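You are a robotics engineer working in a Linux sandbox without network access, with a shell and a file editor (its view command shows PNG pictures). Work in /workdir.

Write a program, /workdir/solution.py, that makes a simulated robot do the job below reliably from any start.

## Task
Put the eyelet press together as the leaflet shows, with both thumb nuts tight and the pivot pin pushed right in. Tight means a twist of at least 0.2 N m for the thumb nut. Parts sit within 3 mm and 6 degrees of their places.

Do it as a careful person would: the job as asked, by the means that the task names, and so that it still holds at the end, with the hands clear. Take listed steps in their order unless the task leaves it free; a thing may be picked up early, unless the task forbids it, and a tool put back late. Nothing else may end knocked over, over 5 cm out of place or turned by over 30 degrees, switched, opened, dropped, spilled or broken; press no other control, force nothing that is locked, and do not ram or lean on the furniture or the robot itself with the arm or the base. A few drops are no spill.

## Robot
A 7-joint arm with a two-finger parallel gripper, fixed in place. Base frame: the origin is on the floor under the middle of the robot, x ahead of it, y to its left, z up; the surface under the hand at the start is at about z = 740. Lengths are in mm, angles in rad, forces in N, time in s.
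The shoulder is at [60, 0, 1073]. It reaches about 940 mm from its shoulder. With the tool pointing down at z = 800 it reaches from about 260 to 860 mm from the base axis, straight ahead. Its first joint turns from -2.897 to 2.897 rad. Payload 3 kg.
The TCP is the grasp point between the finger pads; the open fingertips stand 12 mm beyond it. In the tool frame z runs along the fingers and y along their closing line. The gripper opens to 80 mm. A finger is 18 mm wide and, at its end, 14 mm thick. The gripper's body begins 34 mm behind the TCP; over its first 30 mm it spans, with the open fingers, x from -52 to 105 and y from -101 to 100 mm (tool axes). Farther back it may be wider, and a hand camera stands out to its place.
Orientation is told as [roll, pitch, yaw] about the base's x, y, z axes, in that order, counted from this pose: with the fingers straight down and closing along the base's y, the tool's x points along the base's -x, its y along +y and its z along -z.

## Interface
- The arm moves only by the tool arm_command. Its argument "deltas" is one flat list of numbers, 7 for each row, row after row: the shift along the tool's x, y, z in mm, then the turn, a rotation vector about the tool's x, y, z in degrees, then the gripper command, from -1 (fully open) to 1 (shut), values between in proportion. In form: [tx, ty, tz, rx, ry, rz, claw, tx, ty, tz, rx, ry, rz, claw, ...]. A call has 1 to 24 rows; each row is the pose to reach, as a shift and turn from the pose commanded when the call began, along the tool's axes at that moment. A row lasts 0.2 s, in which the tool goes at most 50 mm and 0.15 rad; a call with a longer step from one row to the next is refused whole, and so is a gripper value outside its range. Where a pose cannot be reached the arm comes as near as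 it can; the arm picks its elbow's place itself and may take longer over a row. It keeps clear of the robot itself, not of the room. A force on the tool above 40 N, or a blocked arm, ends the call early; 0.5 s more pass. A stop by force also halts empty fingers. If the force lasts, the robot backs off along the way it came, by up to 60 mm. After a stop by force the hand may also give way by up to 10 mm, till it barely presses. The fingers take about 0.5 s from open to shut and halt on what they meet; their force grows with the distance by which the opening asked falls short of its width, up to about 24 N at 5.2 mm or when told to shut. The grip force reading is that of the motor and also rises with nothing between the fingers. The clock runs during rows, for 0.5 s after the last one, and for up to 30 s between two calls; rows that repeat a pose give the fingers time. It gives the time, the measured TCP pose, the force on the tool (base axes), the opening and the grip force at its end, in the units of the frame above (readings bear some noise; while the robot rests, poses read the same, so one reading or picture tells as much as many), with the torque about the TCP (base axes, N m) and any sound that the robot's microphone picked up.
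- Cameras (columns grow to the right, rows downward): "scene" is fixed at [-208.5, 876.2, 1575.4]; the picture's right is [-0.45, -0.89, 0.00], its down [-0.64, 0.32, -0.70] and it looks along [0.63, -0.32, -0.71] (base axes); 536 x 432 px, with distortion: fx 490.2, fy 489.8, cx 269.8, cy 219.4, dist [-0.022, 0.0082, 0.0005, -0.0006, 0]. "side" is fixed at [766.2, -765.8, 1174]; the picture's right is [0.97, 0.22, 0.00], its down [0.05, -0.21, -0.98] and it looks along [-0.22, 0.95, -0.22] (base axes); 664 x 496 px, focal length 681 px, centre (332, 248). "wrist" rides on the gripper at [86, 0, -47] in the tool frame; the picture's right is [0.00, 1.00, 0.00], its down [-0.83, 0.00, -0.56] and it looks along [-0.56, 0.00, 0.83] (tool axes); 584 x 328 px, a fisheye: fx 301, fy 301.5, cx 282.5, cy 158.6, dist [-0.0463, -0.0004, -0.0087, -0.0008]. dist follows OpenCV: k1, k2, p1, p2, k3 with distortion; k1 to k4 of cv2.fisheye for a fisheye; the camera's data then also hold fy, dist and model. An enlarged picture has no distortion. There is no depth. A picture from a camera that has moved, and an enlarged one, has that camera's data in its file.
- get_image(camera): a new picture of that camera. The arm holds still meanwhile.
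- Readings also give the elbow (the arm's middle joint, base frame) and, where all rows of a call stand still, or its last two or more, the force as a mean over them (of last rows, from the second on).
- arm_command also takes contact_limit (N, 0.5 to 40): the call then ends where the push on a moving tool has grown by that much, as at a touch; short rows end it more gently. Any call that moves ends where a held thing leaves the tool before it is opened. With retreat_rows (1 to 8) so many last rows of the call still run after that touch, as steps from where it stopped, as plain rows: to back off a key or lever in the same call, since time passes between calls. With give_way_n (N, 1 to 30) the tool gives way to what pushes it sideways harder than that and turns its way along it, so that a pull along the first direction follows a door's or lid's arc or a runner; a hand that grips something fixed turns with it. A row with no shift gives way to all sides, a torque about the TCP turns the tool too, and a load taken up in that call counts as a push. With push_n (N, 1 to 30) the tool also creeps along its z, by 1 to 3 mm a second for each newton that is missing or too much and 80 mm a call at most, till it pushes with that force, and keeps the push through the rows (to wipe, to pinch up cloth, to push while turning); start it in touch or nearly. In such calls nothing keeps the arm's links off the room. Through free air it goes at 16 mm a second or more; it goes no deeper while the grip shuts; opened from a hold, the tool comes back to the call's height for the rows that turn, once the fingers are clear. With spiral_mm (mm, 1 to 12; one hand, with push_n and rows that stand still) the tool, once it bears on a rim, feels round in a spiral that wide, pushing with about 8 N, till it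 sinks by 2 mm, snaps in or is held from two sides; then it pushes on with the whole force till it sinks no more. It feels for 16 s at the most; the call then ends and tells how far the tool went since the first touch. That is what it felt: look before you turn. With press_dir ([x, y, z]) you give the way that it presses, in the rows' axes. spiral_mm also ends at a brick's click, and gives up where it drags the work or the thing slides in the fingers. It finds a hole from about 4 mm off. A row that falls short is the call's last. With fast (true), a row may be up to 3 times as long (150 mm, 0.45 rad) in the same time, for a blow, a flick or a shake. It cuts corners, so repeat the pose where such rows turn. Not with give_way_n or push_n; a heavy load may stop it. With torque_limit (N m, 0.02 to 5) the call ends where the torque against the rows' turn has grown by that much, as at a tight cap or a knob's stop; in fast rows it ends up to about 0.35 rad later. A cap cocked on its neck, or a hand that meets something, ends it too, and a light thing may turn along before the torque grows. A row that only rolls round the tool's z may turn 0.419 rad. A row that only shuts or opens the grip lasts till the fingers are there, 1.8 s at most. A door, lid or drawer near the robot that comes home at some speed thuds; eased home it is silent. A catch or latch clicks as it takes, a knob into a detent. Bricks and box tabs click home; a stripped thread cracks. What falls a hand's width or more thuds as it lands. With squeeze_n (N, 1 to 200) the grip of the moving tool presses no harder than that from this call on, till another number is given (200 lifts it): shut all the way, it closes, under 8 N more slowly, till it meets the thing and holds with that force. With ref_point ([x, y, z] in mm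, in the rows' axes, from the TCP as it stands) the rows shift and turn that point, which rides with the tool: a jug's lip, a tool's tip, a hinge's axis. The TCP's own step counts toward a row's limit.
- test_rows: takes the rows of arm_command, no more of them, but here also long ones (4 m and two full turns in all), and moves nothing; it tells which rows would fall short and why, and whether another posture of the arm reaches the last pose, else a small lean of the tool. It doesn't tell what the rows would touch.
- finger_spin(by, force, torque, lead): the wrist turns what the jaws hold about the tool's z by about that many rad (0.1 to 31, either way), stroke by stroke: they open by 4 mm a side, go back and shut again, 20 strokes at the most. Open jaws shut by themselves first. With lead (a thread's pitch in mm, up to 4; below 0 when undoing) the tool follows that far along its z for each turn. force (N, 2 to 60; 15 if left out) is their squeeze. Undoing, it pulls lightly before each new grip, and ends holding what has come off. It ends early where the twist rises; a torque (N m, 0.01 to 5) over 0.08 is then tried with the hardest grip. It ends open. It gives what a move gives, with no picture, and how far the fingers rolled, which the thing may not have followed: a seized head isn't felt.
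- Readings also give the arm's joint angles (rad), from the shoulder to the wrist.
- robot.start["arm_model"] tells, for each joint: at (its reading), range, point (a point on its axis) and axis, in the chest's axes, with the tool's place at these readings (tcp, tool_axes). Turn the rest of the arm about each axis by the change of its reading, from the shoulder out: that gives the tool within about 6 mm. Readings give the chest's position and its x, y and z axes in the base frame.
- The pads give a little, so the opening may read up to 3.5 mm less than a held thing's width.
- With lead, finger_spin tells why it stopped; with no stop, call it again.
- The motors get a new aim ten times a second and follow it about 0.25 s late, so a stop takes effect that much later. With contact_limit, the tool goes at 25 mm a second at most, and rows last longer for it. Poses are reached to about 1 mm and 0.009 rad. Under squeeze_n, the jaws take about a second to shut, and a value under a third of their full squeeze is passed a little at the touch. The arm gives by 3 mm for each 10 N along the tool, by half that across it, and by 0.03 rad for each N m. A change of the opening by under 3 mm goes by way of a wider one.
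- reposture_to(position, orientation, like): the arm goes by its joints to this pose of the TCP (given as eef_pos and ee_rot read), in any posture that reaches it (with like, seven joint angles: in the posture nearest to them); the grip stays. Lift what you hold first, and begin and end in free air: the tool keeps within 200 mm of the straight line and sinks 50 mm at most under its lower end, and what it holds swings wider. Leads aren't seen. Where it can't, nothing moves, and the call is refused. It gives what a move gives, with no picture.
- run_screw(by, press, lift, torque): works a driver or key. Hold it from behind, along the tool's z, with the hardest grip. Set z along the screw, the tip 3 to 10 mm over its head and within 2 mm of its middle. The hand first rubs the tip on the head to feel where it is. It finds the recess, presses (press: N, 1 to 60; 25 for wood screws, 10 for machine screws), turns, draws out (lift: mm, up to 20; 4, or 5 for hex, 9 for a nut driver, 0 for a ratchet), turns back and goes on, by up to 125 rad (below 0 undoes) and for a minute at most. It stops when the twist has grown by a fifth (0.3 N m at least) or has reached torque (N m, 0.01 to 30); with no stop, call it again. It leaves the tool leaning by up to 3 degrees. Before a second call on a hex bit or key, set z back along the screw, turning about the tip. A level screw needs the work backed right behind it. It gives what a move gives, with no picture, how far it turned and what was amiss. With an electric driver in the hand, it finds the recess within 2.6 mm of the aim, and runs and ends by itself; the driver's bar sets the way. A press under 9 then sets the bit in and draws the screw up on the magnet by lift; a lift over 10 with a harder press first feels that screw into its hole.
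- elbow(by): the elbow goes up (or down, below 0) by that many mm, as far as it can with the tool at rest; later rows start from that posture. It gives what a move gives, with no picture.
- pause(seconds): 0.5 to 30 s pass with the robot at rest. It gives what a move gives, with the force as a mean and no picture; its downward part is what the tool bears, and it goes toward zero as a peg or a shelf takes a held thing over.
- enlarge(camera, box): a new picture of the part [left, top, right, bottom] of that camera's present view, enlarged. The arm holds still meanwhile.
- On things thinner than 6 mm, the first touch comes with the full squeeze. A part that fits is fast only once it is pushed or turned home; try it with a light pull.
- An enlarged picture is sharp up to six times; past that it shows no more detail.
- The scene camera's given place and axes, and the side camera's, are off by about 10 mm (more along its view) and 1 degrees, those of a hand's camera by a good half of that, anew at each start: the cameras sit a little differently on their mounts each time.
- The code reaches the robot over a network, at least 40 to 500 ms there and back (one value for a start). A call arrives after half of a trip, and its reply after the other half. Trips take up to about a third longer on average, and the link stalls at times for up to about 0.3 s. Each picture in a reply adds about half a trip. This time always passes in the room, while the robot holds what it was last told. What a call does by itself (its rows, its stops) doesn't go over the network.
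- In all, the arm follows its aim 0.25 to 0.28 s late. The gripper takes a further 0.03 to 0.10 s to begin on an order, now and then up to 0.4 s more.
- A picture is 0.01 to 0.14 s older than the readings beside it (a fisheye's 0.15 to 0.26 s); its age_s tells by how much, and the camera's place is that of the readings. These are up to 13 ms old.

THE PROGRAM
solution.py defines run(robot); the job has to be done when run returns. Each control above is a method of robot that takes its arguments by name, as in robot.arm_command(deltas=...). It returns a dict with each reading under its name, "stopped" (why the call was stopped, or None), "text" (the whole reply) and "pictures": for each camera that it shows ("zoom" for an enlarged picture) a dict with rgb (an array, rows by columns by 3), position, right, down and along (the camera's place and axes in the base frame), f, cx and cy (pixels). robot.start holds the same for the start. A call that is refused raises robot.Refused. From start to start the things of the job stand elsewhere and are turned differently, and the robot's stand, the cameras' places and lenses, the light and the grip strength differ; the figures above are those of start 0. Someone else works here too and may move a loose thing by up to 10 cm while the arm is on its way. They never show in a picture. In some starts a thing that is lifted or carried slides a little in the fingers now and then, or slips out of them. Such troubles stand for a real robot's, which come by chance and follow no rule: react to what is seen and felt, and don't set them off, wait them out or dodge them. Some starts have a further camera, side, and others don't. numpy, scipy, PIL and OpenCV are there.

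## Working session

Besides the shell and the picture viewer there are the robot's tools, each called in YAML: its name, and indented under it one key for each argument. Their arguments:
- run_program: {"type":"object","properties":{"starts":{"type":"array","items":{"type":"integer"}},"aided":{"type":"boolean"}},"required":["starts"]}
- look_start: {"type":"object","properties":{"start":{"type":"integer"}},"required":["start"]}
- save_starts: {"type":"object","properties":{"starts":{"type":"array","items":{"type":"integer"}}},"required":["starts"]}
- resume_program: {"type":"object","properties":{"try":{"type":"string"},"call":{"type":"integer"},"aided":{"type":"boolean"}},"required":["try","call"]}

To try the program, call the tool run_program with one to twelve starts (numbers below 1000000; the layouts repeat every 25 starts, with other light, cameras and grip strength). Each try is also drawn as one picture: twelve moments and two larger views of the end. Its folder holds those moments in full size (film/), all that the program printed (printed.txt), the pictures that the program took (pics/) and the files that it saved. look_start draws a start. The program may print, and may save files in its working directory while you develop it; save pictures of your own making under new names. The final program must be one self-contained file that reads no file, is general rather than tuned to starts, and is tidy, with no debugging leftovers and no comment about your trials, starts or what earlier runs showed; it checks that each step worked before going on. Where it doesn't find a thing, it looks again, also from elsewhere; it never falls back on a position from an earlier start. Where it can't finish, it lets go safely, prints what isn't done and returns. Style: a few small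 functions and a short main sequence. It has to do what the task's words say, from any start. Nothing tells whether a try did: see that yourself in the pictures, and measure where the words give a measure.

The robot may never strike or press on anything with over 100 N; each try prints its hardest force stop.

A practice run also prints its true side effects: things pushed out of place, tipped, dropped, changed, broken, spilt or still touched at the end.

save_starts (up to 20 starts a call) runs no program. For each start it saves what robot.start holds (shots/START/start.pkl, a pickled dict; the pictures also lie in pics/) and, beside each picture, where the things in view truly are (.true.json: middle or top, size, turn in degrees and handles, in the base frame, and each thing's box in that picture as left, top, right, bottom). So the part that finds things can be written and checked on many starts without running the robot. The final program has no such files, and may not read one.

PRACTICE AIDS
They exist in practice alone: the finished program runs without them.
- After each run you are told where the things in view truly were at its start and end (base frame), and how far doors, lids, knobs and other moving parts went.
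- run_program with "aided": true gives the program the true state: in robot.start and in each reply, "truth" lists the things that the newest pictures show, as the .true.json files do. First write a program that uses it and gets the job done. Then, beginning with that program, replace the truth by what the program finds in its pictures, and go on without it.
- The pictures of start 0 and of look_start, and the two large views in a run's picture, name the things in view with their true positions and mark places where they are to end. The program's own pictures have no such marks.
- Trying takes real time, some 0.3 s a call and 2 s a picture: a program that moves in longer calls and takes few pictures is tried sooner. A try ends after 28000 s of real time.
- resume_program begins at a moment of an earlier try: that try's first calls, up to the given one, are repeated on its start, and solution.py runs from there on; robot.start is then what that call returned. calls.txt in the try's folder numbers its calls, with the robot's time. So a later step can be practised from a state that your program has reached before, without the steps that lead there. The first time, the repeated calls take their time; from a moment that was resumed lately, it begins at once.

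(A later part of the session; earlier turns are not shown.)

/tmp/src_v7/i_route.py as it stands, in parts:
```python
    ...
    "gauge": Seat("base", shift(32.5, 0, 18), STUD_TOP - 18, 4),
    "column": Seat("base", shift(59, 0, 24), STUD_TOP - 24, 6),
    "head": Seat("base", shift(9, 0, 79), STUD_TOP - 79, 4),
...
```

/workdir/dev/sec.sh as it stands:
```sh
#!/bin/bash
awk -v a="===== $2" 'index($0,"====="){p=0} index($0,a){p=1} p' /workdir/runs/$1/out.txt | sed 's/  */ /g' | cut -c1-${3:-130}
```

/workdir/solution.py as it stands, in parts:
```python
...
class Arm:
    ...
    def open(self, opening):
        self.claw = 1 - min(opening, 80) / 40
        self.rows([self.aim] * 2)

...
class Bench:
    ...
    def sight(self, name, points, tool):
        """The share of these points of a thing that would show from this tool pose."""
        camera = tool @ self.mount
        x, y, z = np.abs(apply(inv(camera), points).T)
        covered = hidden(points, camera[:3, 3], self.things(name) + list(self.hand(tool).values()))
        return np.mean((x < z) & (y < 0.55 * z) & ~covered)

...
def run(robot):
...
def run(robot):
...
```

```bash
cd /workdir && cat src/g_plan.py
```

```text
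# ---------------------------------------------------------------- choosing grasps

def by_the_ends(low, high):
    """Pinches along the axis of a round part, for when it has rolled against something."""
    return [(shift(x, 0, (low + high) / 2) @ turn(X, 90), high - low, 8 + abs(x) / 2) for x in (0, -4, 4)]


# Where the middle of the pads may go on each part (they close along y), the width there, and the extra cost.
PINCHES = {
    "die": [(shift(z=z), 20, 0) for z in (19, 24)] + by_the_ends(0, 29),
    "gauge": [(shift(x, 0, 4), 34, abs(x) / 40) for x in range(-56, 57, 14)]
             + [(shift(-67.3, 0, 20), 28, 1.5), (shift(-67.3, 0, 24) @ turn(Z, 90), 7.6, 5)],
    "column": [(shift(x, 0, 47), 34, abs(x) / 10) for x in range(-36, 37, 12)]
              + [(shift(x, y, 27.5) @ turn(X, 90), 55, 4) for x in (-34, 34) for y in (-8, 8)],
    "head": [(shift(x, 0, 17), 34, abs(x + 7) / 5) for x in range(-7, 29, 7)]
            + [(shift(x, 0, z), 26, abs(x + 7) / 7) for x in (-24, -31) for z in (42, 56)]
            + [(shift(-36.5, 0, 48) @ turn(Z, 90), 40, 5)],
    "nut 1": [(shift(z=12), 26, 0)] + by_the_ends(0, 16.3),
    "nut 2": [(shift(z=12), 26, 0)] + by_the_ends(0, 16.3),
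    "spring": [(shift(z=z), 23.3, 0) for z in (12, 15)] + by_the_ends(0, 21.3),
    "ram": [(shift(z=z), 26, 0) for z in (7, 10, 13)] + [(shift(z=z), 12, abs(z + 16) / 12 + 1) for z in (-16, -32, -48)]
           + by_the_ends(-64.9, 10.9),
    "lever": [(HANDLE @ shift(z=85) @ turn(Z, a), 20.9, abs(a) / 90) for a in range(-60, 91, 30)]
             + [(shift(6, 0, 45) @ turn(Y, 11.5) @ turn(Z, 90), 13.5, 6)],
    "pin": [(shift(z=z), 16, 0) for z in (8, 11, 14)] + [(shift(z=-15), 6, 8)] + by_the_ends(-30, 16.1),
}
GAP, NARROW_GAP = 6.0, 2.0
# Sideways and upward margins (mm), with what it costs to come nearer than that.
FINGER_MARGINS = ((1, 1, np.inf), (3, 1, 3), (5, 1, 1), (8, 2.5, 0.6))
BODY_MARGINS = ((2, 2, np.inf), (5, 5, 3), (10, 10, 1), (20, 20, 0.3))
ARM_MARGINS = ((50, 60, np.inf), (75, 85, 1))
PART_MARGINS = ((8, -1, np.inf), (25, -1, 1))


def spins(name, step=15):
    """The turns that leave a part looking the same."""
    return np.array([turn(Z, a) for a in range(0, 360, step if name in ROUND else 180 if name == "column" else 360)])


def levelled(name, T):
    """A round part that lies, turned about its own axis till its y is level."""
    if name not in ROUND or abs(T[2, 2]) > 0.99:
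        return T
    y = unit(np.cross(Z, T[:3, 2]))
    return pose(np.c_[np.cross(y, T[:3, 2]), y, T[:3, 2]], T[:3, 3])


def skin(shape, spacing):
    """Points on the edges and just under the faces of a shape."""
    low, high = shape.middle - shape.half, shape.middle + shape.half
    grid = np.stack(np.meshgrid(*(np.arange(b - 0.5, a, -spacing) for a, b in zip(low, high))), -1).reshape(-1, 3)
    depth = shape.distance(grid)
    return np.r_[shape.corners, shape.points, grid[(depth < 0) & (depth > -spacing)]]


@cache
def hand_points(width, opening):
    """Points on the fingers, as they go from this width to this opening, and on the rest of the hand."""
    body = skin(hand_shape(width), 8)
    return np.concatenate([skin(hand_shape(min(w, 80), False), 4) for w in (width, opening)]), body[body[:, 2] < -33]


@cache
def grasps(name):
    """The tool poses in the part's frame at which it can be held, with their widths, depths and costs."""
    shape, found = SHAPES[name], []
    pad = np.array([(x, 0, z) for x in np.arange(-8.5, 9) for z in np.arange(-5.5, 12) if abs(x) + z < 18])
    for frame, width, cost in PINCHES[name]:
        hand = hand_shape(width + 2 * GAP)
        for lean, flip, back in product(range(0, 360, 10), (0,) if name in ROUND else (0, 180), range(3, 14, 2)):
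            G = frame @ turn(Y, lean) @ turn(Z, flip) @ DOWN @ shift(z=-back)
            patch = pad[shape.distance(apply(G, pad + (width / 2 - 0.6) * Y)) < 0]
            room = hand.distance(apply(inv(G), shape.points[::3])).min()
            if len(patch) > (10 if cost >= 8 else 20) and room > 2.5:
                depth, blind = 12 - patch[:, 2].min(), ramp(shape.distance(apply(G, MOUNT[None, :3, 3]))[0], 29, 14)
                price = cost + 12 / norm(patch.std(0)) + 1.5 * ramp(depth, 16, 6) + 2 * (room < 4.5) + 12 * blind
                found.append((G, width, depth, price))
    return tuple(map(np.array, zip(*found)))


class Relief:
    """The heights of the things around a place, one for each square millimetre."""

    def __init__(self, things, table, around, half=420):
        self.corner, self.heights = np.round(around[:2]) - half, np.full((2 * half, 2 * half), table, np.float32)
        for shape, T in things:
            for solid in shape.solids:
                corners = apply(T, solid.corners)[:, :2] - self.corner
                low, high = np.clip([corners.min(0), corners.max(0) + 2], 0, 2 * half).astype(int)
                part = np.s_[low[0]:high[0], low[1]:high[1]]
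                top = solid.top(np.moveaxis(np.mgrid[part], 0, -1) + self.corner, T)
                self.heights[part] = np.maximum(self.heights[part], top)

    def crowding(self, points, margins):
        """The cost of each row of points coming down this near to the things."""
        cells = np.clip(points[..., :2] - (self.corner - 0.5).astype(np.float32), 0, len(self.heights) - 1).astype(np.int32)
        cells, cost = cells[..., 0] * len(self.heights) + cells[..., 1], np.zeros(len(points))
        for aside, above, price in margins:
            disc = cv2.getStructuringElement(cv2.MORPH_ELLIPSE if aside < 15 else cv2.MORPH_RECT, (2 * aside + 1,) * 2)
            cost[(points[..., 2] - cv2.dilate(self.heights, disc).ravel()[cells]).min(1) < above] += price
        return cost


def posture_costs(arm, q):
    """The cost of coming near a joint's end, of a stretched arm or wrist, and of an elbow swung aside."""
    spare = np.minimum(q - arm.limits[0], arm.limits[1] - q).min(1)
    cost = ramp(spare, 0.5, 0) + ramp(q[:, 3], 1.0, 0.6) + 2 * ramp(q[:, 5], 0.4, 0) + 20 * np.abs(q[:, 2] * np.sin(q[:, 1]))
    return np.nan_to_num(cost, nan=np.inf)


def stance_costs(arm, relief, tools, widths, gap):
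    """What it costs to bring the hand down to each of these poses: for crowding and for the arm's posture."""
    cost = np.zeros(len(tools))
    for width in set(widths):
        for points, margins in zip(hand_points(width, width + 2 * gap), (FINGER_MARGINS, BODY_MARGINS)):
            left = np.flatnonzero((widths == width) & np.isfinite(cost))
            for i in (left[k:k + 1000] for k in range(0, len(left), 1000)):
                T = tools[i].astype(np.float32)
                cost[i] += relief.crowding(np.float32(points) @ T[:, :3, :3].transpose(0, 2, 1) + T[:, None, :3, 3], margins)
    i = np.flatnonzero(np.isfinite(cost))
    if len(i):
        q, raised = arm.postures(tools[i]), tools[i]
        raised[:, :3, 3] += np.maximum(relief.heights.min() + 220 - raised[:, 2, 3:], 0) * (Z - raised[:, :3, 3] * (X + Y) / 2500)
        cost[i] += np.maximum(posture_costs(arm, q), posture_costs(arm, arm.postures(raised, np.nan_to_num(q))))
        cost[i] += relief.crowding(arm.forearm(np.nan_to_num(q)), ARM_MARGINS)
    return cost


def holding_costs(bench, relief, tools, widths, most_lean=62, most_roll=22, gap=GAP):
    """The cost of each tool pose in a table that has a row for each width; what was tried before costs more."""
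    lean, roll = np.degrees(np.arccos(np.clip(-tools[..., 2, 2], -1, 1))), np.degrees(np.abs(tools[..., 2, 1]))
    i = np.nonzero((lean < most_lean) & (roll < most_roll))
    stale = sum(2.5 * ramp(norm((tools[i] - T) * (1, 1, 1, 0.01), axis=(1, 2)), 0.6, 0.15) for T in bench.tried)
    cost = np.full(lean.shape, np.inf)
    cost[i] = (lean[i] / 35) ** 2 + stance_costs(bench.arm, relief, tools[i], widths[i[0]], gap) + stale
    return cost
```

```bash
cd /workdir && sh dev/sec.sh 025_start100 die 190 | grep -v "search" | head -40; python - <<'E'
import cv2,glob,numpy as np
fs=[glob.glob(f'runs/025_start100/v{n:03}*')[0] for n in (31,33,39)]
ims=[cv2.imread(f) for f in fs]
cv2.imwrite('m.png',np.vstack([np.hstack(ims[:2]),ims[2]]))
E
```

```text
0 0s ===== die real 0
29 42s mount [ 5.54 -4.31 -2.13] 739.46 [0.55 0.48 0.52 0.54]
32 66s [0] identify column score 0.54 at [196.83 582.57 766.95]
35 75s [1] identify lever score 0.31 at [747.63 367.49 808.8 ]
38 84s [2] identify lever score 0.32 at [747.48 367.68 808.27]
42 98s [3] identify gauge score 0.5 at [339.62 482.2 763.83]
45 104s [4] identify nut 1 score 0.58 at [565.25 361.72 751.67]
49 121s [5] identify spring score 0.44 at [610.01 552.4 750.11]
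53 132s [6] identify die score 0.24 at [851.58 345.54 753.54]
57 139s [7] identify die score 0.14 at [276.27 979.3 758.71]
62 149s [8] identify die score 0.04 at [562.36 334.55 774.08]
82 210s [9] identify die score 0.25 at [854.74 366.88 752.06]
87 226s [10] identify die score 0.16 at [563.05 336.04 771.25]
92 241s [11] identify die score 0.16 at [266.77 974.93 751.34]
97 254s [12] identify die score 0.06 at [334.94 547.32 751.22]
107 272s TROUBLE die it is out of reach
125 312s [13] identify column score 0.53 at [196.77 582.38 766.95]
128 321s [14] identify lever score 0.31 at [747.8 367.12 808.24]
132 334s [15] identify gauge score 0.53 at [339.8 481.9 763.77]
135 342s [16] identify nut 1 score 0.58 at [565.3 361.81 751.68]
139 357s [17] identify spring score 0.45 at [610.08 552.35 750.11]
143 386s [18] identify die score 0.16 at [562.96 335.82 770.64]
148 400s [19] identify die score 0.3 at [851.65 345.7 753.77]
153 416s [20] identify die score 0.19 at [487.97 440.8 766.16]
157 428s [21] identify die score 0.14 at [399.17 730.46 748.46]
161 440s [22] identify die score 0.16 at [273.4 982.03 754.74]
161 440s [23] survey {'base': [487, 501, 801], 'leaflet': [442, 931, 870], 'narrow tray': [670, 338, 762], 'wide tray': [317, 692, 746], 'head': [348, 690, 780], 'column': [197, 582, 767], '
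169 457s [24] locate die score 0.35 moved [-0.1 -0.59 0.32] [ -0.04 -0.08 -29.79]
169 457s plan lever table cost 2.06 0.09 0.08 slant (0, 0) 6.0 20.9 at [ 18.61 0. 116.65] z [ 0.17 0. -0.98] x [-0.98 0. -0.17]
176 497s [25] locate lever score 0.32 moved [-0.33 0.42 -0.01] [-0. -0. -0.07]
176 497s plan lever table cost 2.06 0.09 0.08 slant (0, 0) 6.0 20.9 at [ 18.61 0. 116.65] z [ 0.17 0. -0.98] x [-0.98 0. -0.17]
179 529s [26] last lever score 0.44 moved [-0.09 -0.06 0.02] [-0.01 0.01 -0.23]
186 543s down [ 0.32 -0.85 -0.38]
188 548s lifted 20.9 20.3 34.2 [-0. 0.]
189 548s [27] hold lever score 0.32 moved [-0.08 0.24 -0.29] [-0.04 0.04 0.35]
195 568s [28] hold lever score 0.31 moved [-0.09 0.06 0.01] [-0.13 -0.02 -0.04]
201 580s set down [-0.3 -0.03 0.43]
213 600s [29] locate die score 0.42 moved [-0.18 0.19 -0.12] [-0.3 0.11 67.69]
213 600s plan die seat cost 4.83 2.59 1.26 slant (0, 0) 6.0 20 at [-2.5 0. 28.33] z [ 0.5 0. -0.87] x [-0.87 0. -0.5 ]
217 627s [30] last die score 0.48 moved [0.02 0.16 0.01] [ 0. -0.01 -0.08]
```

View /workdir/m.png

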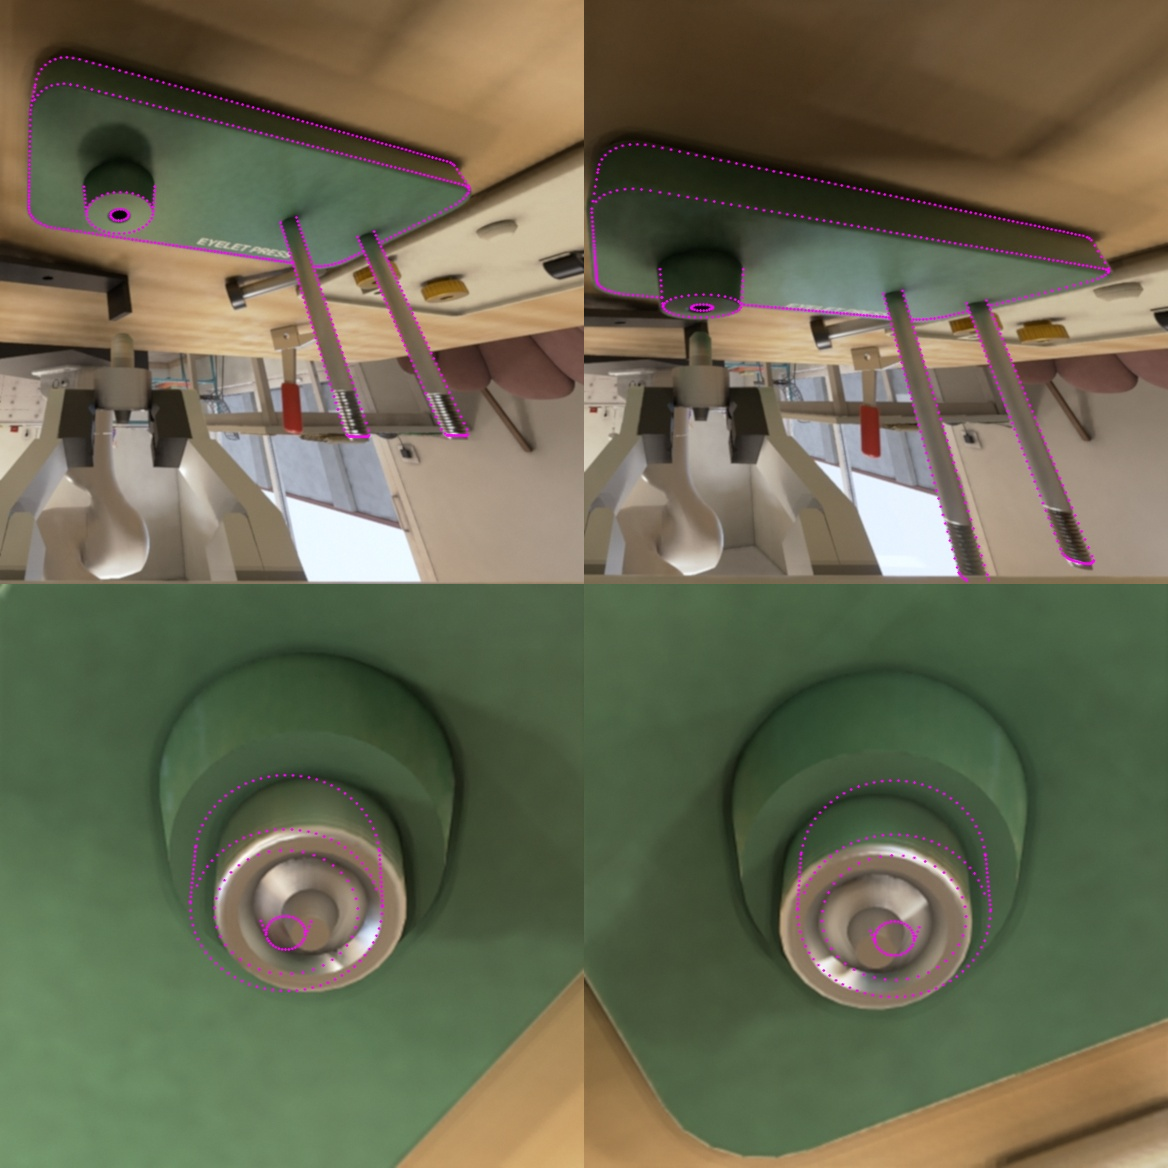

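```bash
cd /workdir && sed -i 's/"column": Seat("base", shift(59, 0, 24), STUD_TOP - 24, 6)/"column": Seat("base", shift(59, 0, 24), STUD_TOP - 24, 9)/' src/i_route.py && python build.py && (python -m pyflakes solution.py 2>&1 | head); grep -n "#\|print(\|open(" solution.py | cut -c1-170; awk 'length>130' solution.py | wc -l; sed -n 1,60p solution.py; sed -n 80,170p src/d_vision.py
python - <<'E'
import ast,re
s=open('/workdir/solution.py').read();t=ast.parse(s)
names=[n.name for n in ast.walk(t) if isinstance(n,(ast.FunctionDef,ast.ClassDef))]+[x.id for n in t.body if isinstance(n,ast.Assign) for tt in n.targets for x in ast.walk(tt) if isinstance(x,ast.Name)]
print('unused',[n for n in set(names) if len(re.findall(r'\b'+n+r'\b',s))<2])
for f in ast.walk(t):
    if isinstance(f,ast.FunctionDef):
        st={x.id for x in ast.walk(f) if isinstance(x,ast.Name) and isinstance(x.ctx,ast.Store)}|{a.arg for a in f.args.args}
        ld={x.id for x in ast.walk(f) if isinstance(x,ast.Name) and isinstance(x.ctx,ast.Load)}
        if st-ld-{'_','self'}: print(f.name,st-ld-{'_','self'})
E
```

```text
1587 lines
python3.13: No module named pyflakes
10:# ---------------------------------------------------------------- poses (4 x 4, mm and degrees)
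60:# ---------------------------------------------------------------- shapes, made of convex solids
207:# ---------------------------------------------------------------- the parts, the trays and the hand
303:# ---------------------------------------------------------------- pictures, and fitting shapes to their edges
473:# ---------------------------------------------------------------- finding things on the table
477:# How far (mm, degrees) a fit may stray from its guess, and the scores that a fit should reach.
480:# Each thing's main paint and a point that has it, in the order in which they are looked for.
489:# How a part can rest on the table, as turns about its x and y: as it is laid out, then as it may fall, firmest first.
654:# ---------------------------------------------------------------- the arm
795:    def open(self, opening):
805:# ---------------------------------------------------------------- choosing grasps
812:# Where the middle of the pads may go on each part (they close along y), the width there, and the extra cost.
832:# Sideways and upward margins (mm), with what it costs to come nearer than that.
943:# ---------------------------------------------------------------- moving over the bench, and looking at it
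1003:            arm.open(80)
1222:# ---------------------------------------------------------------- planning the next move
1227:# In the leaflet's order: what each part goes on, its pose there, how far it slides in along its own z,
1228:# and how far short of that pose the hand may end.
1338:# ---------------------------------------------------------------- the steps
1355:    arm.open(move.width + 2 * move.gap)
1383:    arm.open(arm.load + 2 * GAP)
1549:    arm.open(36)
1569:            print(f"{name}: {trouble}")
1584:            print("Not done:", ", ".join(part for part in SEATS if part not in bench.built))
1
from collections import namedtuple
from functools import cache, cached_property
from itertools import product

import cv2
import numpy as np
from numpy.linalg import inv, norm
from scipy.spatial.transform import Rotation

# ---------------------------------------------------------------- poses (4 x 4, mm and degrees)

X, Y, Z = np.eye(3)
DOWN = np.diag([-1.0, 1.0, -1.0, 1.0])


def unit(v):
    return v / np.maximum(norm(v, axis=-1, keepdims=True), 1e-12)


def pose(axes=np.eye(3), at=(0, 0, 0)):
    T = np.eye(4)
    T[:3, :3], T[:3, 3] = axes, at
    return T


def shift(x=0.0, y=0.0, z=0.0):
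    return pose(at=(x, y, z))


def turn(axis, degrees):
    return pose(cv2.Rodrigues(np.radians(degrees) * np.asarray(axis, float))[0])


def nudge(step):
    """Pose from a shift (mm) and a rotation vector (rad)."""
    return pose(cv2.Rodrigues(np.array(step[3:], float))[0], step[:3])


def rotvec(T):
    return Rotation.from_matrix(T[:3, :3]).as_rotvec()


def apply(T, points):
    return np.asarray(points, float) @ T[:3, :3].T + T[:3, 3]


def heading(v):
    return np.degrees(np.arctan2(v[1], v[0]))


def angle(a, b):
    return np.degrees(np.arccos(np.clip(unit(a) @ unit(b), -1, 1)))


def between(A, B, share):
    D = inv(A) @ B
    return A @ nudge(share * np.r_[D[:3, 3], rotvec(D)])


# ---------------------------------------------------------------- shapes, made of convex solids

def sample(image, px):
    px = px.astype(np.float32)
    return cv2.remap(image, px[..., 0], px[..., 1], cv2.INTER_LINEAR, borderMode=cv2.BORDER_REPLICATE)


def nearest_edges(view, px, across, reach):
    """How far across from each pixel a like-running edge lies, and how clear that edge is (0 to 1)."""
    steps = np.arange(-int(reach) - 3, int(reach) + 4.0)
    line, along = px[:, None] + steps[:, None] * across[:, None], (across[:, ::-1] * (1, -1))[:, None]
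    left, mid, right = (sample(view.tone, line + k * along) for k in (-2, 0, 2))
    mean = (left + mid + right) / 3
    slope = norm(mean[:, 2:] - mean[:, :-2], axis=2) / 2
    askew = norm(right - left, axis=2)[:, 2:-2] / 4
    a, b, c = slope[:, :-2], slope[:, 1:-1], slope[:, 2:]
    strength = np.maximum(b - 1.5 * askew - 0.004, 0) * ((b >= a) & (b > c))
    clear = strength / (strength + 0.025)
    k = np.argmax(clear * np.exp(-1.2 * (steps[2:-2] / reach) ** 2), 1)
    a, b, c, clear = (v[np.arange(len(k)), k] for v in (a, b, c, clear))
    return steps[2:-2][k] + np.clip((c - a) / np.maximum(2 * (2 * b - a - c), 1e-9), -0.5, 0.5), clear


def edge_errors(shape, T, view, reach):
    """For each edge point in sight: its misfit (mm), clearness, weight, place, and the way that the misfit runs."""
    i, local, px, across = view.edges(shape, T)
    if len(i) == 0:
        return np.zeros(0), np.zeros(0), np.zeros(0), local, local
    p = apply(inv(view.camera) @ T, local)
    scale = p[:, 2] / view.f
    offset, clear = nearest_edges(view, px, across, np.clip(reach / np.median(scale), 2.5, 60))
    way = np.c_[across, -np.sum(across * p[:, :2], 1) / p[:, 2]] @ view.camera[:3, :3].T
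    return offset * scale, clear, shape.weight[i], apply(T, local), way


def slopes(frame, places, ways):
    """How the misfits change with a small shift and turn in this frame."""
    ways = ways @ frame[:3, :3]
    return np.c_[ways, np.cross(apply(inv(frame), places), ways)]


def robust_step(A, errors, weights, reach, so_far, spread):
    """Least squares that passes over stray edges and stays within about the spread (mm, degrees) of the guess."""
    prior = (0.4 / np.multiply(spread, np.resize([1, 1, 1, *np.radians([1, 1, 1])], len(spread)))) ** 2
    step = np.zeros(len(spread))
    for _ in range(4):
        w = weights / (1 + ((errors - A @ step) * 2.5 / reach) ** 2) ** 2
        step = np.linalg.solve(A.T @ (A * w[:, None]) + np.diag(prior), A.T @ (w * errors) - prior * so_far)
    return step


def narrowing(reach):
    return [r for r in (12, 9, 7, 5, 4, 3, 2.4, 1.8, 1.3, 1, 0.8, 0.7) if r <= reach]


def fit(shape, T, views, spread, reach, frame=None):
    """The pose near T that lays the shape's edges on those of the pictures, and how well it does (0 to 1)."""
    frame = shift(*apply(T, shape.middle)) if frame is None else frame
    local, so_far = inv(frame) @ T, np.zeros(6)
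    for r in narrowing(reach):
        errors, clear, weight, places, ways = map(np.concatenate, zip(*(
            edge_errors(shape, frame @ local, view, r) for view in views)))
        step = robust_step(slopes(frame, places, ways), errors, clear * weight, r, so_far, spread)
        frame, so_far = frame @ nudge(step), so_far + step
    pixel = np.mean([norm(frame[:3, 3] - view.camera[:3, 3]) / view.f for view in views])
    met = np.sum(weight * clear * np.exp(-(errors / (0.25 + 0.7 * pixel)) ** 2))
    return frame @ local, met / (weight.sum() + 0.2 * shape.weight[shape.sharp & ~shape.seam].sum())


def fit_held(shape, T, view, doubt):
    """(Score, pose) of a part between the fingers: near T, unless it has clearly slid or swung there."""
    found = []
    for drop, tilt, swing in [(0, 0, 0.15), *product((0, 3, 6, 10, -3), (0, -5, 5, -11, 11), [2])]:
        U = shift(z=-drop) @ view.tool @ turn(Y, tilt) @ inv(view.tool) @ T
        U, score = fit(shape, U, [view], [0.3, 0.1, 0.3, 0.3, swing, 0.5], 1.8 + swing, view.tool)
        found.append((score - doubt * swing - 0.002 * norm(apply(U - T, shape.corners), axis=1).max(), U))
    return best(found)


def calibrate(mount, base, views, finger_views, reach):
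    """Corrects the camera's mount in place, from pictures of the base and of the fingers; gives the base's pose."""
    so_far, fingers = np.zeros(12), [pad_marks(80)] * len(finger_views)
    for r in np.repeat(narrowing(reach), 2):
        rows = []
        for view, shape in zip(views + finger_views, [SHAPES["base"]] * len(views) + fingers):
            errors, clear, weight, places, ways = edge_errors(shape, base if view in views else view.tool, view, r)
            A = np.c_[slopes(base, places, ways) * (view in views), -slopes(view.camera, places, ways)]
            rows.append((A, errors, clear * weight))
        step = robust_step(*map(np.concatenate, zip(*rows)), r, so_far, [20, 20, 5, 0.05, 0.05, 5, 8, 8, 8, 1, 1, 1])
        base, mount[:], so_far = base @ nudge(step[:6]), mount @ nudge(step[6:]), so_far + step
    return base
unused ['run']
```

```bash
cd /workdir && python - <<'E'
f='src/a_geometry.py';s=open(f).read().lstrip('\n')
doc='''"""Puts the eyelet press together in the leaflet's order.

Each part is found by fitting its shape to pictures of the hand camera, picked up, measured in the fingers,
eased into its seat by feel, and checked by sight. The thumb nuts are turned till they withstand the torque.
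The main sequence is run(), at the end.
"""
'''
open(f,'w').write(doc+s)
E
python build.py && awk 'length>130' solution.py; python -c "
import solution; print(solution.run)"; cp solution.py /tmp/final_v1.py; md5sum solution.py; rm -rf __pycache__
```

```text
1593 lines
            ways.append((cost + taking.min(1) + skew / 5 + (GAP - gap) / 2, places[taking.argmin(1)], (roll, yaw), gap + skew / 5))
<function run at 0x7ff377501da0>
58ec50a35c17d6b8f7ca49125772727c  solution.py
```

run_program:
  starts: [112,113,114,115,116,117,118,119,120,121,122,123]

```text
start 112: the program ran to its end; ended at 1998 s after 846 calls; force stops 0; side effects: none; picture: runs/026_start112/film.png
truly, at the start (base frame, mm): press base middle [646.0, 60.0, 801.0], turned -92.0 degrees; lower die middle [735.0, 37.0, 754.0], turned -179.0 degrees; edge gauge middle [554.0, 429.0, 769.0], turned 124.0 degrees; column block middle [535.0, 64.0, 767.0], turned 163.0 degrees; press head middle [673.0, 300.0, 780.0], turned 87.0 degrees; return spring middle [477.0, -304.0, 751.0], turned 125.0 degrees; press ram middle [400.0, -168.0, 750.0], turned -49.0 degrees; press lever middle [738.0, -219.0, 809.0], turned -90.0 degrees; pivot pin middle [665.0, -221.0, 752.0], turned -90.0 degrees; thumb nut middle [478.0, -158.0, 748.0], turned -11.0 degrees; thumb nut middle [561.0, -198.0, 752.0], turned 137.0 degrees; narrow cream tray middle [663.0, -185.0, 762.0], turned -90.0 degrees; wide cream tray middle [663.0, 315.0, 746.0], turned -90.0 degrees
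truly, at the end (base frame, mm): press base middle [646.0, 60.0, 801.0], turned -93.0 degrees; lower die middle [649.0, 125.0, 775.0], turned -49.0 degrees; edge gauge middle [645.0, 27.0, 775.0], turned -93.0 degrees; column block middle [644.0, 1.0, 791.0], turned -93.0 degrees; press head middle [646.0, 51.0, 855.0], turned -93.0 degrees; return spring middle [650.0, 125.0, 856.0], turned -114.0 degrees; press ram middle [649.0, 125.0, 840.0], turned -174.0 degrees; press lever middle [648.0, 96.0, 929.0], turned -93.0 degrees; pivot pin middle [641.0, 91.0, 879.0], turned -93.0 degrees; thumb nut middle [645.0, 29.0, 853.0], turned 137.0 degrees; thumb nut middle [642.0, -26.0, 853.0], turned 65.0 degrees; wide cream tray middle [663.0, 315.0, 746.0], turned -90.0 degrees; narrow cream tray middle [663.0, -185.0, 762.0], turned -90.0 degrees; eyelet press leaflet middle [918.0, 380.0, 873.0], turned -90.0 degrees
gauge: it is not in the fingers
ram: it does not go in

start 113: the program ran to its end; ended at 1492 s after 744 calls; force stops 0; side effects: none; picture: runs/026_start113/film.png
truly, at the start (base frame, mm): press base middle [512.0, 481.0, 801.0], turned -137.0 degrees; lower die middle [795.0, 259.0, 754.0], turned 175.0 degrees; edge gauge middle [196.0, 651.0, 769.0], turned -48.0 degrees; column block middle [453.0, 607.0, 767.0], turned 29.0 degrees; press head middle [287.0, 719.0, 780.0], turned -52.0 degrees; return spring middle [862.0, 324.0, 751.0], turned -135.0 degrees; press ram middle [745.0, 502.0, 749.0], turned 44.0 degrees; press lever middle [747.0, 367.0, 809.0], turned -45.0 degrees; pivot pin middle [697.0, 314.0, 752.0], turned -45.0 degrees; thumb nut middle [555.0, 247.0, 748.0], turned -89.0 degrees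; thumb nut middle [750.0, 155.0, 748.0], turned 56.0 degrees
truly, at the end (base frame, mm): press base middle [511.0, 481.0, 801.0], turned -137.0 degrees; lower die middle [559.0, 526.0, 775.0], turned -79.0 degrees; edge gauge middle [487.0, 459.0, 775.0], turned -137.0 degrees; column block middle [468.0, 441.0, 791.0], turned 43.0 degrees; press head middle [504.0, 475.0, 855.0], turned -137.0 degrees; return spring middle [559.0, 525.0, 856.0], turned 20.0 degrees; press ram middle [559.0, 525.0, 840.0], turned 100.0 degrees; press lever middle [537.0, 505.0, 929.0], turned -137.0 degrees; pivot pin middle [529.0, 506.0, 879.0], turned -138.0 degrees; thumb nut middle [488.0, 460.0, 853.0], turned -125.0 degrees; thumb nut middle [448.0, 422.0, 853.0], turned 56.0 degrees; narrow cream tray middle [671.0, 338.0, 762.0], turned -45.0 degrees; wide cream tray middle [287.0, 719.0, 746.0], turned -52.0 degrees; eyelet press leaflet middle [451.0, 918.0, 873.0], turned -45.0 degrees

start 114: the program ran to its end; ended at 1335 s after 662 calls; force stops 0; side effects: none; picture: runs/026_start114/film.png
truly, at the start (base frame, mm): press base middle [461.0, 427.0, 801.0], turned 54.0 degrees; lower die middle [625.0, 202.0, 754.0], turned -101.0 degrees; edge gauge middle [609.0, 567.0, 757.0], turned 80.0 degrees; column block middle [422.0, 650.0, 771.0], turned -62.0 degrees; press head middle [331.0, 657.0, 780.0], turned -54.0 degrees; return spring middle [528.0, 344.0, 751.0], turned -157.0 degrees; press ram middle [686.0, 85.0, 749.0], turned 77.0 degrees; press lever middle [783.0, 332.0, 809.0], turned -45.0 degrees; pivot pin middle [732.0, 279.0, 752.0], turned -45.0 degrees; thumb nut middle [623.0, 320.0, 752.0], turned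 -48.0 degrees; thumb nut middle [720.0, 201.0, 752.0], turned -168.0 degrees; narrow cream tray middle [706.0, 303.0, 762.0], turned -45.0 degrees
truly, at the end (base frame, mm): press base middle [460.0, 427.0, 801.0], turned 55.0 degrees; lower die middle [422.0, 374.0, 775.0], turned -6.0 degrees; edge gauge middle [479.0, 454.0, 775.0], turned 54.0 degrees; column block middle [495.0, 475.0, 791.0], turned -126.0 degrees; press head middle [466.0, 434.0, 855.0], turned 55.0 degrees; return spring middle [423.0, 374.0, 856.0], turned 148.0 degrees; press ram middle [423.0, 373.0, 840.0], turned 169.0 degrees; press lever middle [440.0, 398.0, 929.0], turned 55.0 degrees; pivot pin middle [448.0, 399.0, 879.0], turned 55.0 degrees; thumb nut middle [478.0, 453.0, 853.0], turned -131.0 degrees; thumb nut middle [510.0, 497.0, 853.0], turned 41.0 degrees; narrow cream tray middle [707.0, 302.0, 762.0], turned -45.0 degrees; wide cream tray middle [331.0, 657.0, 746.0], turned -54.0 degrees

start 115: the program ran to its end; ended at 1410 s after 697 calls; force stops 0; side effects: none; picture: runs/026_start115/film.png
truly, at the start (base frame, mm): press base middle [548.0, 417.0, 801.0], turned -52.0 degrees; lower die middle [722.0, 448.0, 754.0], turned 84.0 degrees; edge gauge middle [373.0, 616.0, 761.0], turned -56.0 degrees; column block middle [443.0, 677.0, 771.0], turned 151.0 degrees; press head middle [249.0, 545.0, 776.0], turned -38.0 degrees; return spring middle [568.0, 215.0, 751.0], turned -72.0 degrees; press ram middle [698.0, 224.0, 753.0], turned -132.0 degrees; press lever middle [818.0, 296.0, 809.0], turned -45.0 degrees; pivot pin middle [768.0, 243.0, 752.0], turned -45.0 degrees; thumb nut middle [689.0, 176.0, 752.0],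 turned 143.0 degrees; thumb nut middle [744.0, 150.0, 752.0], turned -12.0 degrees; wide cream tray middle [388.0, 621.0, 746.0], turned -45.0 degrees
truly, at the end (base frame, mm): press base middle [548.0, 417.0, 801.0], turned -52.0 degrees; lower die middle [508.0, 468.0, 775.0], turned -28.0 degrees; edge gauge middle [568.0, 391.0, 775.0], turned -52.0 degrees; column block middle [584.0, 370.0, 791.0], turned 128.0 degrees; press head middle [554.0, 410.0, 855.0], turned -52.0 degrees; return spring middle [508.0, 469.0, 856.0], turned 21.0 degrees; press ram middle [508.0, 468.0, 840.0], turned 65.0 degrees; press lever middle [526.0, 445.0, 929.0], turned -52.0 degrees; pivot pin middle [525.0, 437.0, 879.0], turned -52.0 degrees; thumb nut middle [567.0, 392.0, 853.0], turned -130.0 degrees; thumb nut middle [601.0, 349.0, 853.0], turned 33.0 degrees; wide cream tray middle [388.0, 621.0, 746.0], turned -45.0 degrees; narrow cream tray middle [741.0, 267.0, 762.0], turned -45.0 degrees; eyelet press leaflet middle [524.0, 850.0, 873.0], turned -45.0 degrees
nut 2: the fingers did not get round it

start 116: the program ran to its end; ended at 651 s after 177 calls; force stops 0; side effects: none; picture: runs/026_start116/film.png
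truly, at the start (base frame, mm): press base middle [557.0, 501.0, 801.0], turned -45.0 degrees; lower die middle [865.0, 215.0, 754.0], turned -30.0 degrees; edge gauge middle [346.0, 558.0, 767.0], turned 121.0 degrees; column block middle [660.0, 609.0, 767.0], turned 170.0 degrees; press head middle [386.0, 716.0, 780.0], turned 133.0 degrees; return spring middle [742.0, 385.0, 755.0], turned -113.0 degrees; press ram middle [586.0, 356.0, 756.0], turned -96.0 degrees; press lever middle [818.0, 367.0, 809.0], turned -45.0 degrees; pivot pin middle [768.0, 314.0, 752.0], turned -45.0 degrees; thumb nut middle [682.0, 158.0, 748.0], turned 76.0 degrees; thumb nut middle [774.0, 197.0, 748.0], turned 95.0 degrees; narrow cream tray middle [741.0, 338.0, 762.0], turned -45.0 degrees
truly, at the end (base frame, mm): press base middle [557.0, 501.0, 801.0], turned -45.0 degrees; lower die middle [969.0, 186.0, 750.0], turned -17.0 degrees; edge gauge middle [346.0, 558.0, 767.0], turned 121.0 degrees; column block middle [660.0, 609.0, 767.0], turned 170.0 degrees; press head middle [386.0, 716.0, 780.0], turned 133.0 degrees; return spring middle [742.0, 385.0, 755.0], turned -113.0 degrees; press ram middle [586.0, 356.0, 756.0], turned -96.0 degrees; press lever middle [818.0, 367.0, 809.0], turned -45.0 degrees; pivot pin middle [768.0, 314.0, 752.0], turned -45.0 degrees; thumb nut middle [682.0, 158.0, 748.0], turned 76.0 degrees; thumb nut middle [774.0, 197.0, 748.0], turned 95.0 degrees; narrow cream tray middle [741.0, 338.0, 762.0], turned -45.0 degrees
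die: it is not in the fingers
die: there is no way to hold it
die: there is no way to hold it
die: there is no way to hold it
die: there is no way to hold it
die: there is no way to hold it
die: there is no way to hold it
die: there is no way to hold it
die: there is no way to hold it
die: there is no way to hold it
die: there is no way to hold it
die: there is no way to hold it
Not done: die, gauge, column, head, nut 1, nut 2, spring, ram, lever, pin

start 117: the program ran to its end; ended at 1450 s after 707 calls; force stops 0; side effects: none; picture: runs/026_start117/film.png
truly, at the start (base frame, mm): press base middle [499.0, 444.0, 801.0], turned -31.0 degrees; lower die middle [722.0, 360.0, 758.0], turned -66.0 degrees; edge gauge middle [287.0, 630.0, 769.0], turned 45.0 degrees; column block middle [401.0, 768.0, 771.0], turned -44.0 degrees; press head middle [387.0, 698.0, 780.0], turned -43.0 degrees; return spring middle [720.0, 548.0, 751.0], turned -6.0 degrees; press ram middle [640.0, 521.0, 749.0], turned -136.0 degrees; press lever middle [818.0, 367.0, 809.0], turned -45.0 degrees; pivot pin middle [768.0, 314.0, 752.0], turned -45.0 degrees; thumb nut middle [618.0, 323.0, 752.0], turned -132.0 degrees; thumb nut middle [734.0, 239.0, 752.0], turned -135.0 degrees; wide cream tray middle [387.0, 698.0, 746.0], turned -43.0 degrees
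truly, at the end (base frame, mm): press base middle [499.0, 443.0, 801.0], turned -31.0 degrees; lower die middle [443.0, 477.0, 775.0], turned -14.0 degrees; edge gauge middle [527.0, 426.0, 775.0], turned -32.0 degrees; column block middle [550.0, 413.0, 791.0], turned -31.0 degrees; press head middle [507.0, 439.0, 855.0], turned -31.0 degrees; return spring middle [444.0, 478.0, 856.0], turned -80.0 degrees; press ram middle [444.0, 477.0, 840.0], turned -104.0 degrees; press lever middle [469.0, 462.0, 929.0], turned -32.0 degrees; pivot pin middle [471.0, 454.0, 879.0], turned -32.0 degrees; thumb nut middle [526.0, 427.0, 853.0], turned 6.0 degrees; thumb nut middle [573.0, 399.0, 853.0], turned 6.0 degrees; wide cream tray middle [387.0, 698.0, 746.0], turned -43.0 degrees; narrow cream tray middle [741.0, 339.0, 762.0], turned -45.0 degrees
ram: it is not in the fingers

start 118: the program ran to its end; ended at 1371 s after 701 calls; force stops 0; side effects: none; picture: runs/026_start118/film.png
truly, at the start (base frame, mm): press base middle [588.0, 425.0, 801.0], turned -160.0 degrees; lower die middle [639.0, 160.0, 754.0], turned 52.0 degrees; edge gauge middle [273.0, 614.0, 769.0], turned 100.0 degrees; column block middle [476.0, 624.0, 771.0], turned -48.0 degrees; press head middle [400.0, 596.0, 780.0], turned -48.0 degrees; return spring middle [721.0, 276.0, 755.0], turned 65.0 degrees; press ram middle [811.0, 207.0, 758.0], turned -170.0 degrees; press lever middle [818.0, 296.0, 809.0], turned -45.0 degrees; pivot pin middle [768.0, 243.0, 752.0], turned -45.0 degrees; thumb nut middle [589.0, 197.0, 748.0], turned -59.0 degrees; thumb nut middle [801.0, 90.0, 748.0], turned 96.0 degrees
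truly, at the end (base frame, mm): press base middle [587.0, 425.0, 801.0], turned -160.0 degrees; lower die middle [648.0, 447.0, 775.0], turned -42.0 degrees; edge gauge middle [557.0, 414.0, 775.0], turned -160.0 degrees; column block middle [531.0, 405.0, 791.0], turned -160.0 degrees; press head middle [578.0, 422.0, 855.0], turned -160.0 degrees; return spring middle [649.0, 448.0, 856.0], turned 101.0 degrees; press ram middle [648.0, 447.0, 840.0], turned -28.0 degrees; press lever middle [620.0, 437.0, 929.0], turned -160.0 degrees; pivot pin middle [613.0, 441.0, 879.0], turned -160.0 degrees; thumb nut middle [557.0, 414.0, 853.0], turned -172.0 degrees; thumb nut middle [506.0, 395.0, 853.0], turned -52.0 degrees; narrow cream tray middle [742.0, 267.0, 762.0], turned -45.0 degrees; wide cream tray middle [400.0, 596.0, 746.0], turned -48.0 degrees
ram: it is not in the fingers
ram: it is not in the fingers

start 119: the program ran to its end; ended at 1510 s after 736 calls; force stops 0; side effects: none; picture: runs/026_start119/film.png
truly, at the start (base frame, mm): press base middle [704.0, -88.0, 801.0], turned -77.0 degrees; lower die middle [573.0, -177.0, 754.0], turned 178.0 degrees; edge gauge middle [572.0, 275.0, 769.0], turned 115.0 degrees; column block middle [496.0, 144.0, 767.0], turned -170.0 degrees; press head middle [663.0, 165.0, 780.0], turned -90.0 degrees; return spring middle [867.0, -282.0, 751.0], turned -62.0 degrees; press ram middle [494.0, -161.0, 750.0], turned -38.0 degrees; press lever middle [738.0, -369.0, 809.0], turned -90.0 degrees; pivot pin middle [665.0, -371.0, 752.0], turned -90.0 degrees; thumb nut middle [618.0, -322.0, 752.0], turned 124.0 degrees; thumb nut middle [636.0, -407.0, 752.0], turned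 -98.0 degrees; wide cream tray middle [663.0, 165.0, 746.0], turned -90.0 degrees
truly, at the end (base frame, mm): press base middle [704.0, -88.0, 801.0], turned -77.0 degrees; lower die middle [689.0, -24.0, 775.0], turned -50.0 degrees; edge gauge middle [711.0, -120.0, 775.0], turned -78.0 degrees; column block middle [717.0, -146.0, 791.0], turned 103.0 degrees; press head middle [705.0, -97.0, 855.0], turned -77.0 degrees; return spring middle [689.0, -24.0, 856.0], turned -125.0 degrees; press ram middle [689.0, -25.0, 840.0], turned 33.0 degrees; press lever middle [696.0, -53.0, 929.0], turned -77.0 degrees; pivot pin middle [691.0, -60.0, 879.0], turned -77.0 degrees; thumb nut middle [710.0, -119.0, 853.0], turned -96.0 degrees; thumb nut middle [723.0, -173.0, 853.0], turned 51.0 degrees; narrow cream tray middle [663.0, -335.0, 762.0], turned -90.0 degrees; wide cream tray middle [663.0, 165.0, 746.0], turned -90.0 degrees
die: it is not in the fingers

start 120: the program ran to its end; ended at 1568 s after 738 calls; force stops 0; side effects: none; picture: runs/026_start120/film.png
truly, at the start (base frame, mm): press base middle [625.0, 495.0, 801.0], turned -103.0 degrees; lower die middle [643.0, 296.0, 758.0], turned 5.0 degrees; edge gauge middle [475.0, 386.0, 757.0], turned -68.0 degrees; column block middle [432.0, 760.0, 771.0], turned 119.0 degrees; press head middle [286.0, 567.0, 776.0], turned 131.0 degrees; return spring middle [607.0, 232.0, 751.0], turned -83.0 degrees; press ram middle [787.0, 216.0, 753.0], turned -178.0 degrees; press lever middle [854.0, 332.0, 809.0], turned -45.0 degrees; pivot pin middle [803.0, 279.0, 752.0], turned -45.0 degrees; thumb nut middle [700.0, 142.0, 748.0], turned -66.0 degrees; thumb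 nut middle [741.0, 100.0, 748.0], turned 146.0 degrees; wide cream tray middle [429.0, 664.0, 746.0], turned -46.0 degrees
truly, at the end (base frame, mm): press base middle [626.0, 495.0, 801.0], turned -103.0 degrees; lower die middle [641.0, 559.0, 775.0], turned -123.0 degrees; edge gauge middle [619.0, 463.0, 775.0], turned -103.0 degrees; column block middle [613.0, 438.0, 791.0], turned 77.0 degrees; press head middle [623.0, 486.0, 855.0], turned -103.0 degrees; return spring middle [640.0, 559.0, 856.0], turned 55.0 degrees; press ram middle [640.0, 559.0, 840.0], turned 176.0 degrees; press lever middle [634.0, 530.0, 929.0], turned -103.0 degrees; pivot pin middle [626.0, 526.0, 879.0], turned -103.0 degrees; thumb nut middle [619.0, 465.0, 853.0], turned 28.0 degrees; thumb nut middle [607.0, 411.0, 853.0], turned 41.0 degrees; wide cream tray middle [429.0, 664.0, 746.0], turned -46.0 degrees; eyelet press leaflet middle [571.0, 878.0, 873.0], turned -45.0 degrees; narrow cream tray middle [777.0, 302.0, 762.0], turned -45.0 degrees
gauge: it is not in the fingers

start 121: the program ran to its end; ended at 1338 s after 699 calls; force stops 0; side effects: none; picture: runs/026_start121/film.png
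truly, at the start (base frame, mm): press base middle [466.0, 383.0, 801.0], turned 46.0 degrees; lower die middle [701.0, 267.0, 758.0], turned -123.0 degrees; edge gauge middle [359.0, 563.0, 768.0], turned -51.0 degrees; column block middle [409.0, 678.0, 771.0], turned 140.0 degrees; press head middle [653.0, 545.0, 776.0], turned 59.0 degrees; return spring middle [687.0, 473.0, 751.0], turned 127.0 degrees; press ram middle [532.0, 298.0, 749.0], turned 47.0 degrees; press lever middle [854.0, 331.0, 809.0], turned -45.0 degrees; pivot pin middle [803.0, 279.0, 752.0], turned -45.0 degrees; thumb nut middle [709.0, 320.0, 752.0], turned 142.0 degrees; thumb nut middle [725.0, 129.0, 748.0], turned -76.0 degrees
truly, at the end (base frame, mm): press base middle [466.0, 384.0, 801.0], turned 46.0 degrees; lower die middle [421.0, 337.0, 775.0], turned 120.0 degrees; edge gauge middle [489.0, 408.0, 775.0], turned 46.0 degrees; column block middle [507.0, 426.0, 791.0], turned 46.0 degrees; press head middle [473.0, 391.0, 855.0], turned 46.0 degrees; return spring middle [420.0, 337.0, 856.0], turned 74.0 degrees; press ram middle [421.0, 337.0, 840.0], turned 155.0 degrees; press lever middle [441.0, 358.0, 929.0], turned 46.0 degrees; pivot pin middle [450.0, 358.0, 879.0], turned 46.0 degrees; thumb nut middle [488.0, 407.0, 853.0], turned -2.0 degrees; thumb nut middle [526.0, 446.0, 853.0], turned 159.0 degrees; narrow cream tray middle [777.0, 302.0, 762.0], turned -45.0 degrees; wide cream tray middle [411.0, 668.0, 746.0], turned -46.0 degrees

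start 122: the program ran to its end; ended at 1596 s after 666 calls; force stops 0; side effects: none; picture: runs/026_start122/film.png
truly, at the start (base frame, mm): press base middle [407.0, 457.0, 801.0], turned -156.0 degrees; lower die middle [635.0, 436.0, 758.0], turned 70.0 degrees; edge gauge middle [287.0, 584.0, 769.0], turned 18.0 degrees; column block middle [561.0, 607.0, 767.0], turned 61.0 degrees; press head middle [299.0, 719.0, 780.0], turned -43.0 degrees; return spring middle [601.0, 551.0, 751.0], turned 65.0 degrees; press ram middle [809.0, 435.0, 750.0], turned -97.0 degrees; press lever middle [747.0, 373.0, 809.0], turned -45.0 degrees; pivot pin middle [697.0, 320.0, 752.0], turned -45.0 degrees; thumb nut middle [622.0, 178.0, 748.0], turned 20.0 degrees; thumb nut middle [758.0, 208.0, 748.0], turned 70.0 degrees
truly, at the end (base frame, mm): press base middle [408.0, 457.0, 801.0], turned -156.0 degrees; lower die middle [499.0, 165.0, 750.0], turned -121.0 degrees; edge gauge middle [287.0, 584.0, 769.0], turned 18.0 degrees; column block middle [561.0, 607.0, 767.0], turned 61.0 degrees; press head middle [299.0, 719.0, 780.0], turned -43.0 degrees; return spring middle [601.0, 551.0, 751.0], turned 65.0 degrees; press ram middle [809.0, 435.0, 750.0], turned -97.0 degrees; press lever middle [747.0, 373.0, 809.0], turned -45.0 degrees; pivot pin middle [697.0, 320.0, 752.0], turned -45.0 degrees; thumb nut middle [622.0, 178.0, 748.0], turned 20.0 degrees; thumb nut middle [758.0, 208.0, 748.0], turned 70.0 degrees; narrow cream tray middle [670.0, 344.0, 762.0], turned -45.0 degrees
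die: something is in the way
die: it is not in the fingers
die: it does not go in
die: it is no longer where it was
die: it is no longer where it was
die: it is no longer where it was
die: it is not in the fingers
die: it is not in the fingers
die: something is in the way
die: something is in the way
die: something is in the way
die: it does not go in
Not done: die, gauge, column, head, nut 1, nut 2, spring, ram, lever, pin

start 123: the program ran to its end; ended at 1358 s after 676 calls; force stops 0; side effects: none; picture: runs/026_start123/film.png
truly, at the start (base frame, mm): press base middle [601.0, -40.0, 801.0], turned -90.0 degrees; lower die middle [641.0, -385.0, 758.0], turned -63.0 degrees; edge gauge middle [650.0, 196.0, 761.0], turned -97.0 degrees; column block middle [738.0, 185.0, 771.0], turned -90.0 degrees; press head middle [496.0, 269.0, 776.0], turned -107.0 degrees; return spring middle [737.0, 18.0, 751.0], turned 147.0 degrees; press ram middle [506.0, -323.0, 750.0], turned -171.0 degrees; press lever middle [738.0, -320.0, 809.0], turned -90.0 degrees; pivot pin middle [665.0, -321.0, 752.0], turned -90.0 degrees; thumb nut middle [569.0, -298.0, 752.0], turned 37.0 degrees; thumb nut middle [622.0, -441.0, 748.0], turned 106.0 degrees; narrow cream tray middle [663.0, -285.0, 762.0], turned -90.0 degrees
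truly, at the end (base frame, mm): press base middle [601.0, -41.0, 801.0], turned -90.0 degrees; lower die middle [601.0, 25.0, 775.0], turned -174.0 degrees; edge gauge middle [601.0, -74.0, 775.0], turned -90.0 degrees; column block middle [601.0, -100.0, 791.0], turned 90.0 degrees; press head middle [601.0, -50.0, 855.0], turned -90.0 degrees; return spring middle [602.0, 25.0, 856.0], turned -157.0 degrees; press ram middle [602.0, 25.0, 840.0], turned -27.0 degrees; press lever middle [601.0, -5.0, 929.0], turned -91.0 degrees; pivot pin middle [595.0, -11.0, 879.0], turned -91.0 degrees; thumb nut middle [601.0, -72.0, 853.0], turned -45.0 degrees; thumb nut middle [601.0, -127.0, 853.0], turned -69.0 degrees; narrow cream tray middle [663.0, -286.0, 762.0], turned -90.0 degrees; wide cream tray middle [663.0, 215.0, 746.0], turned -90.0 degrees
```

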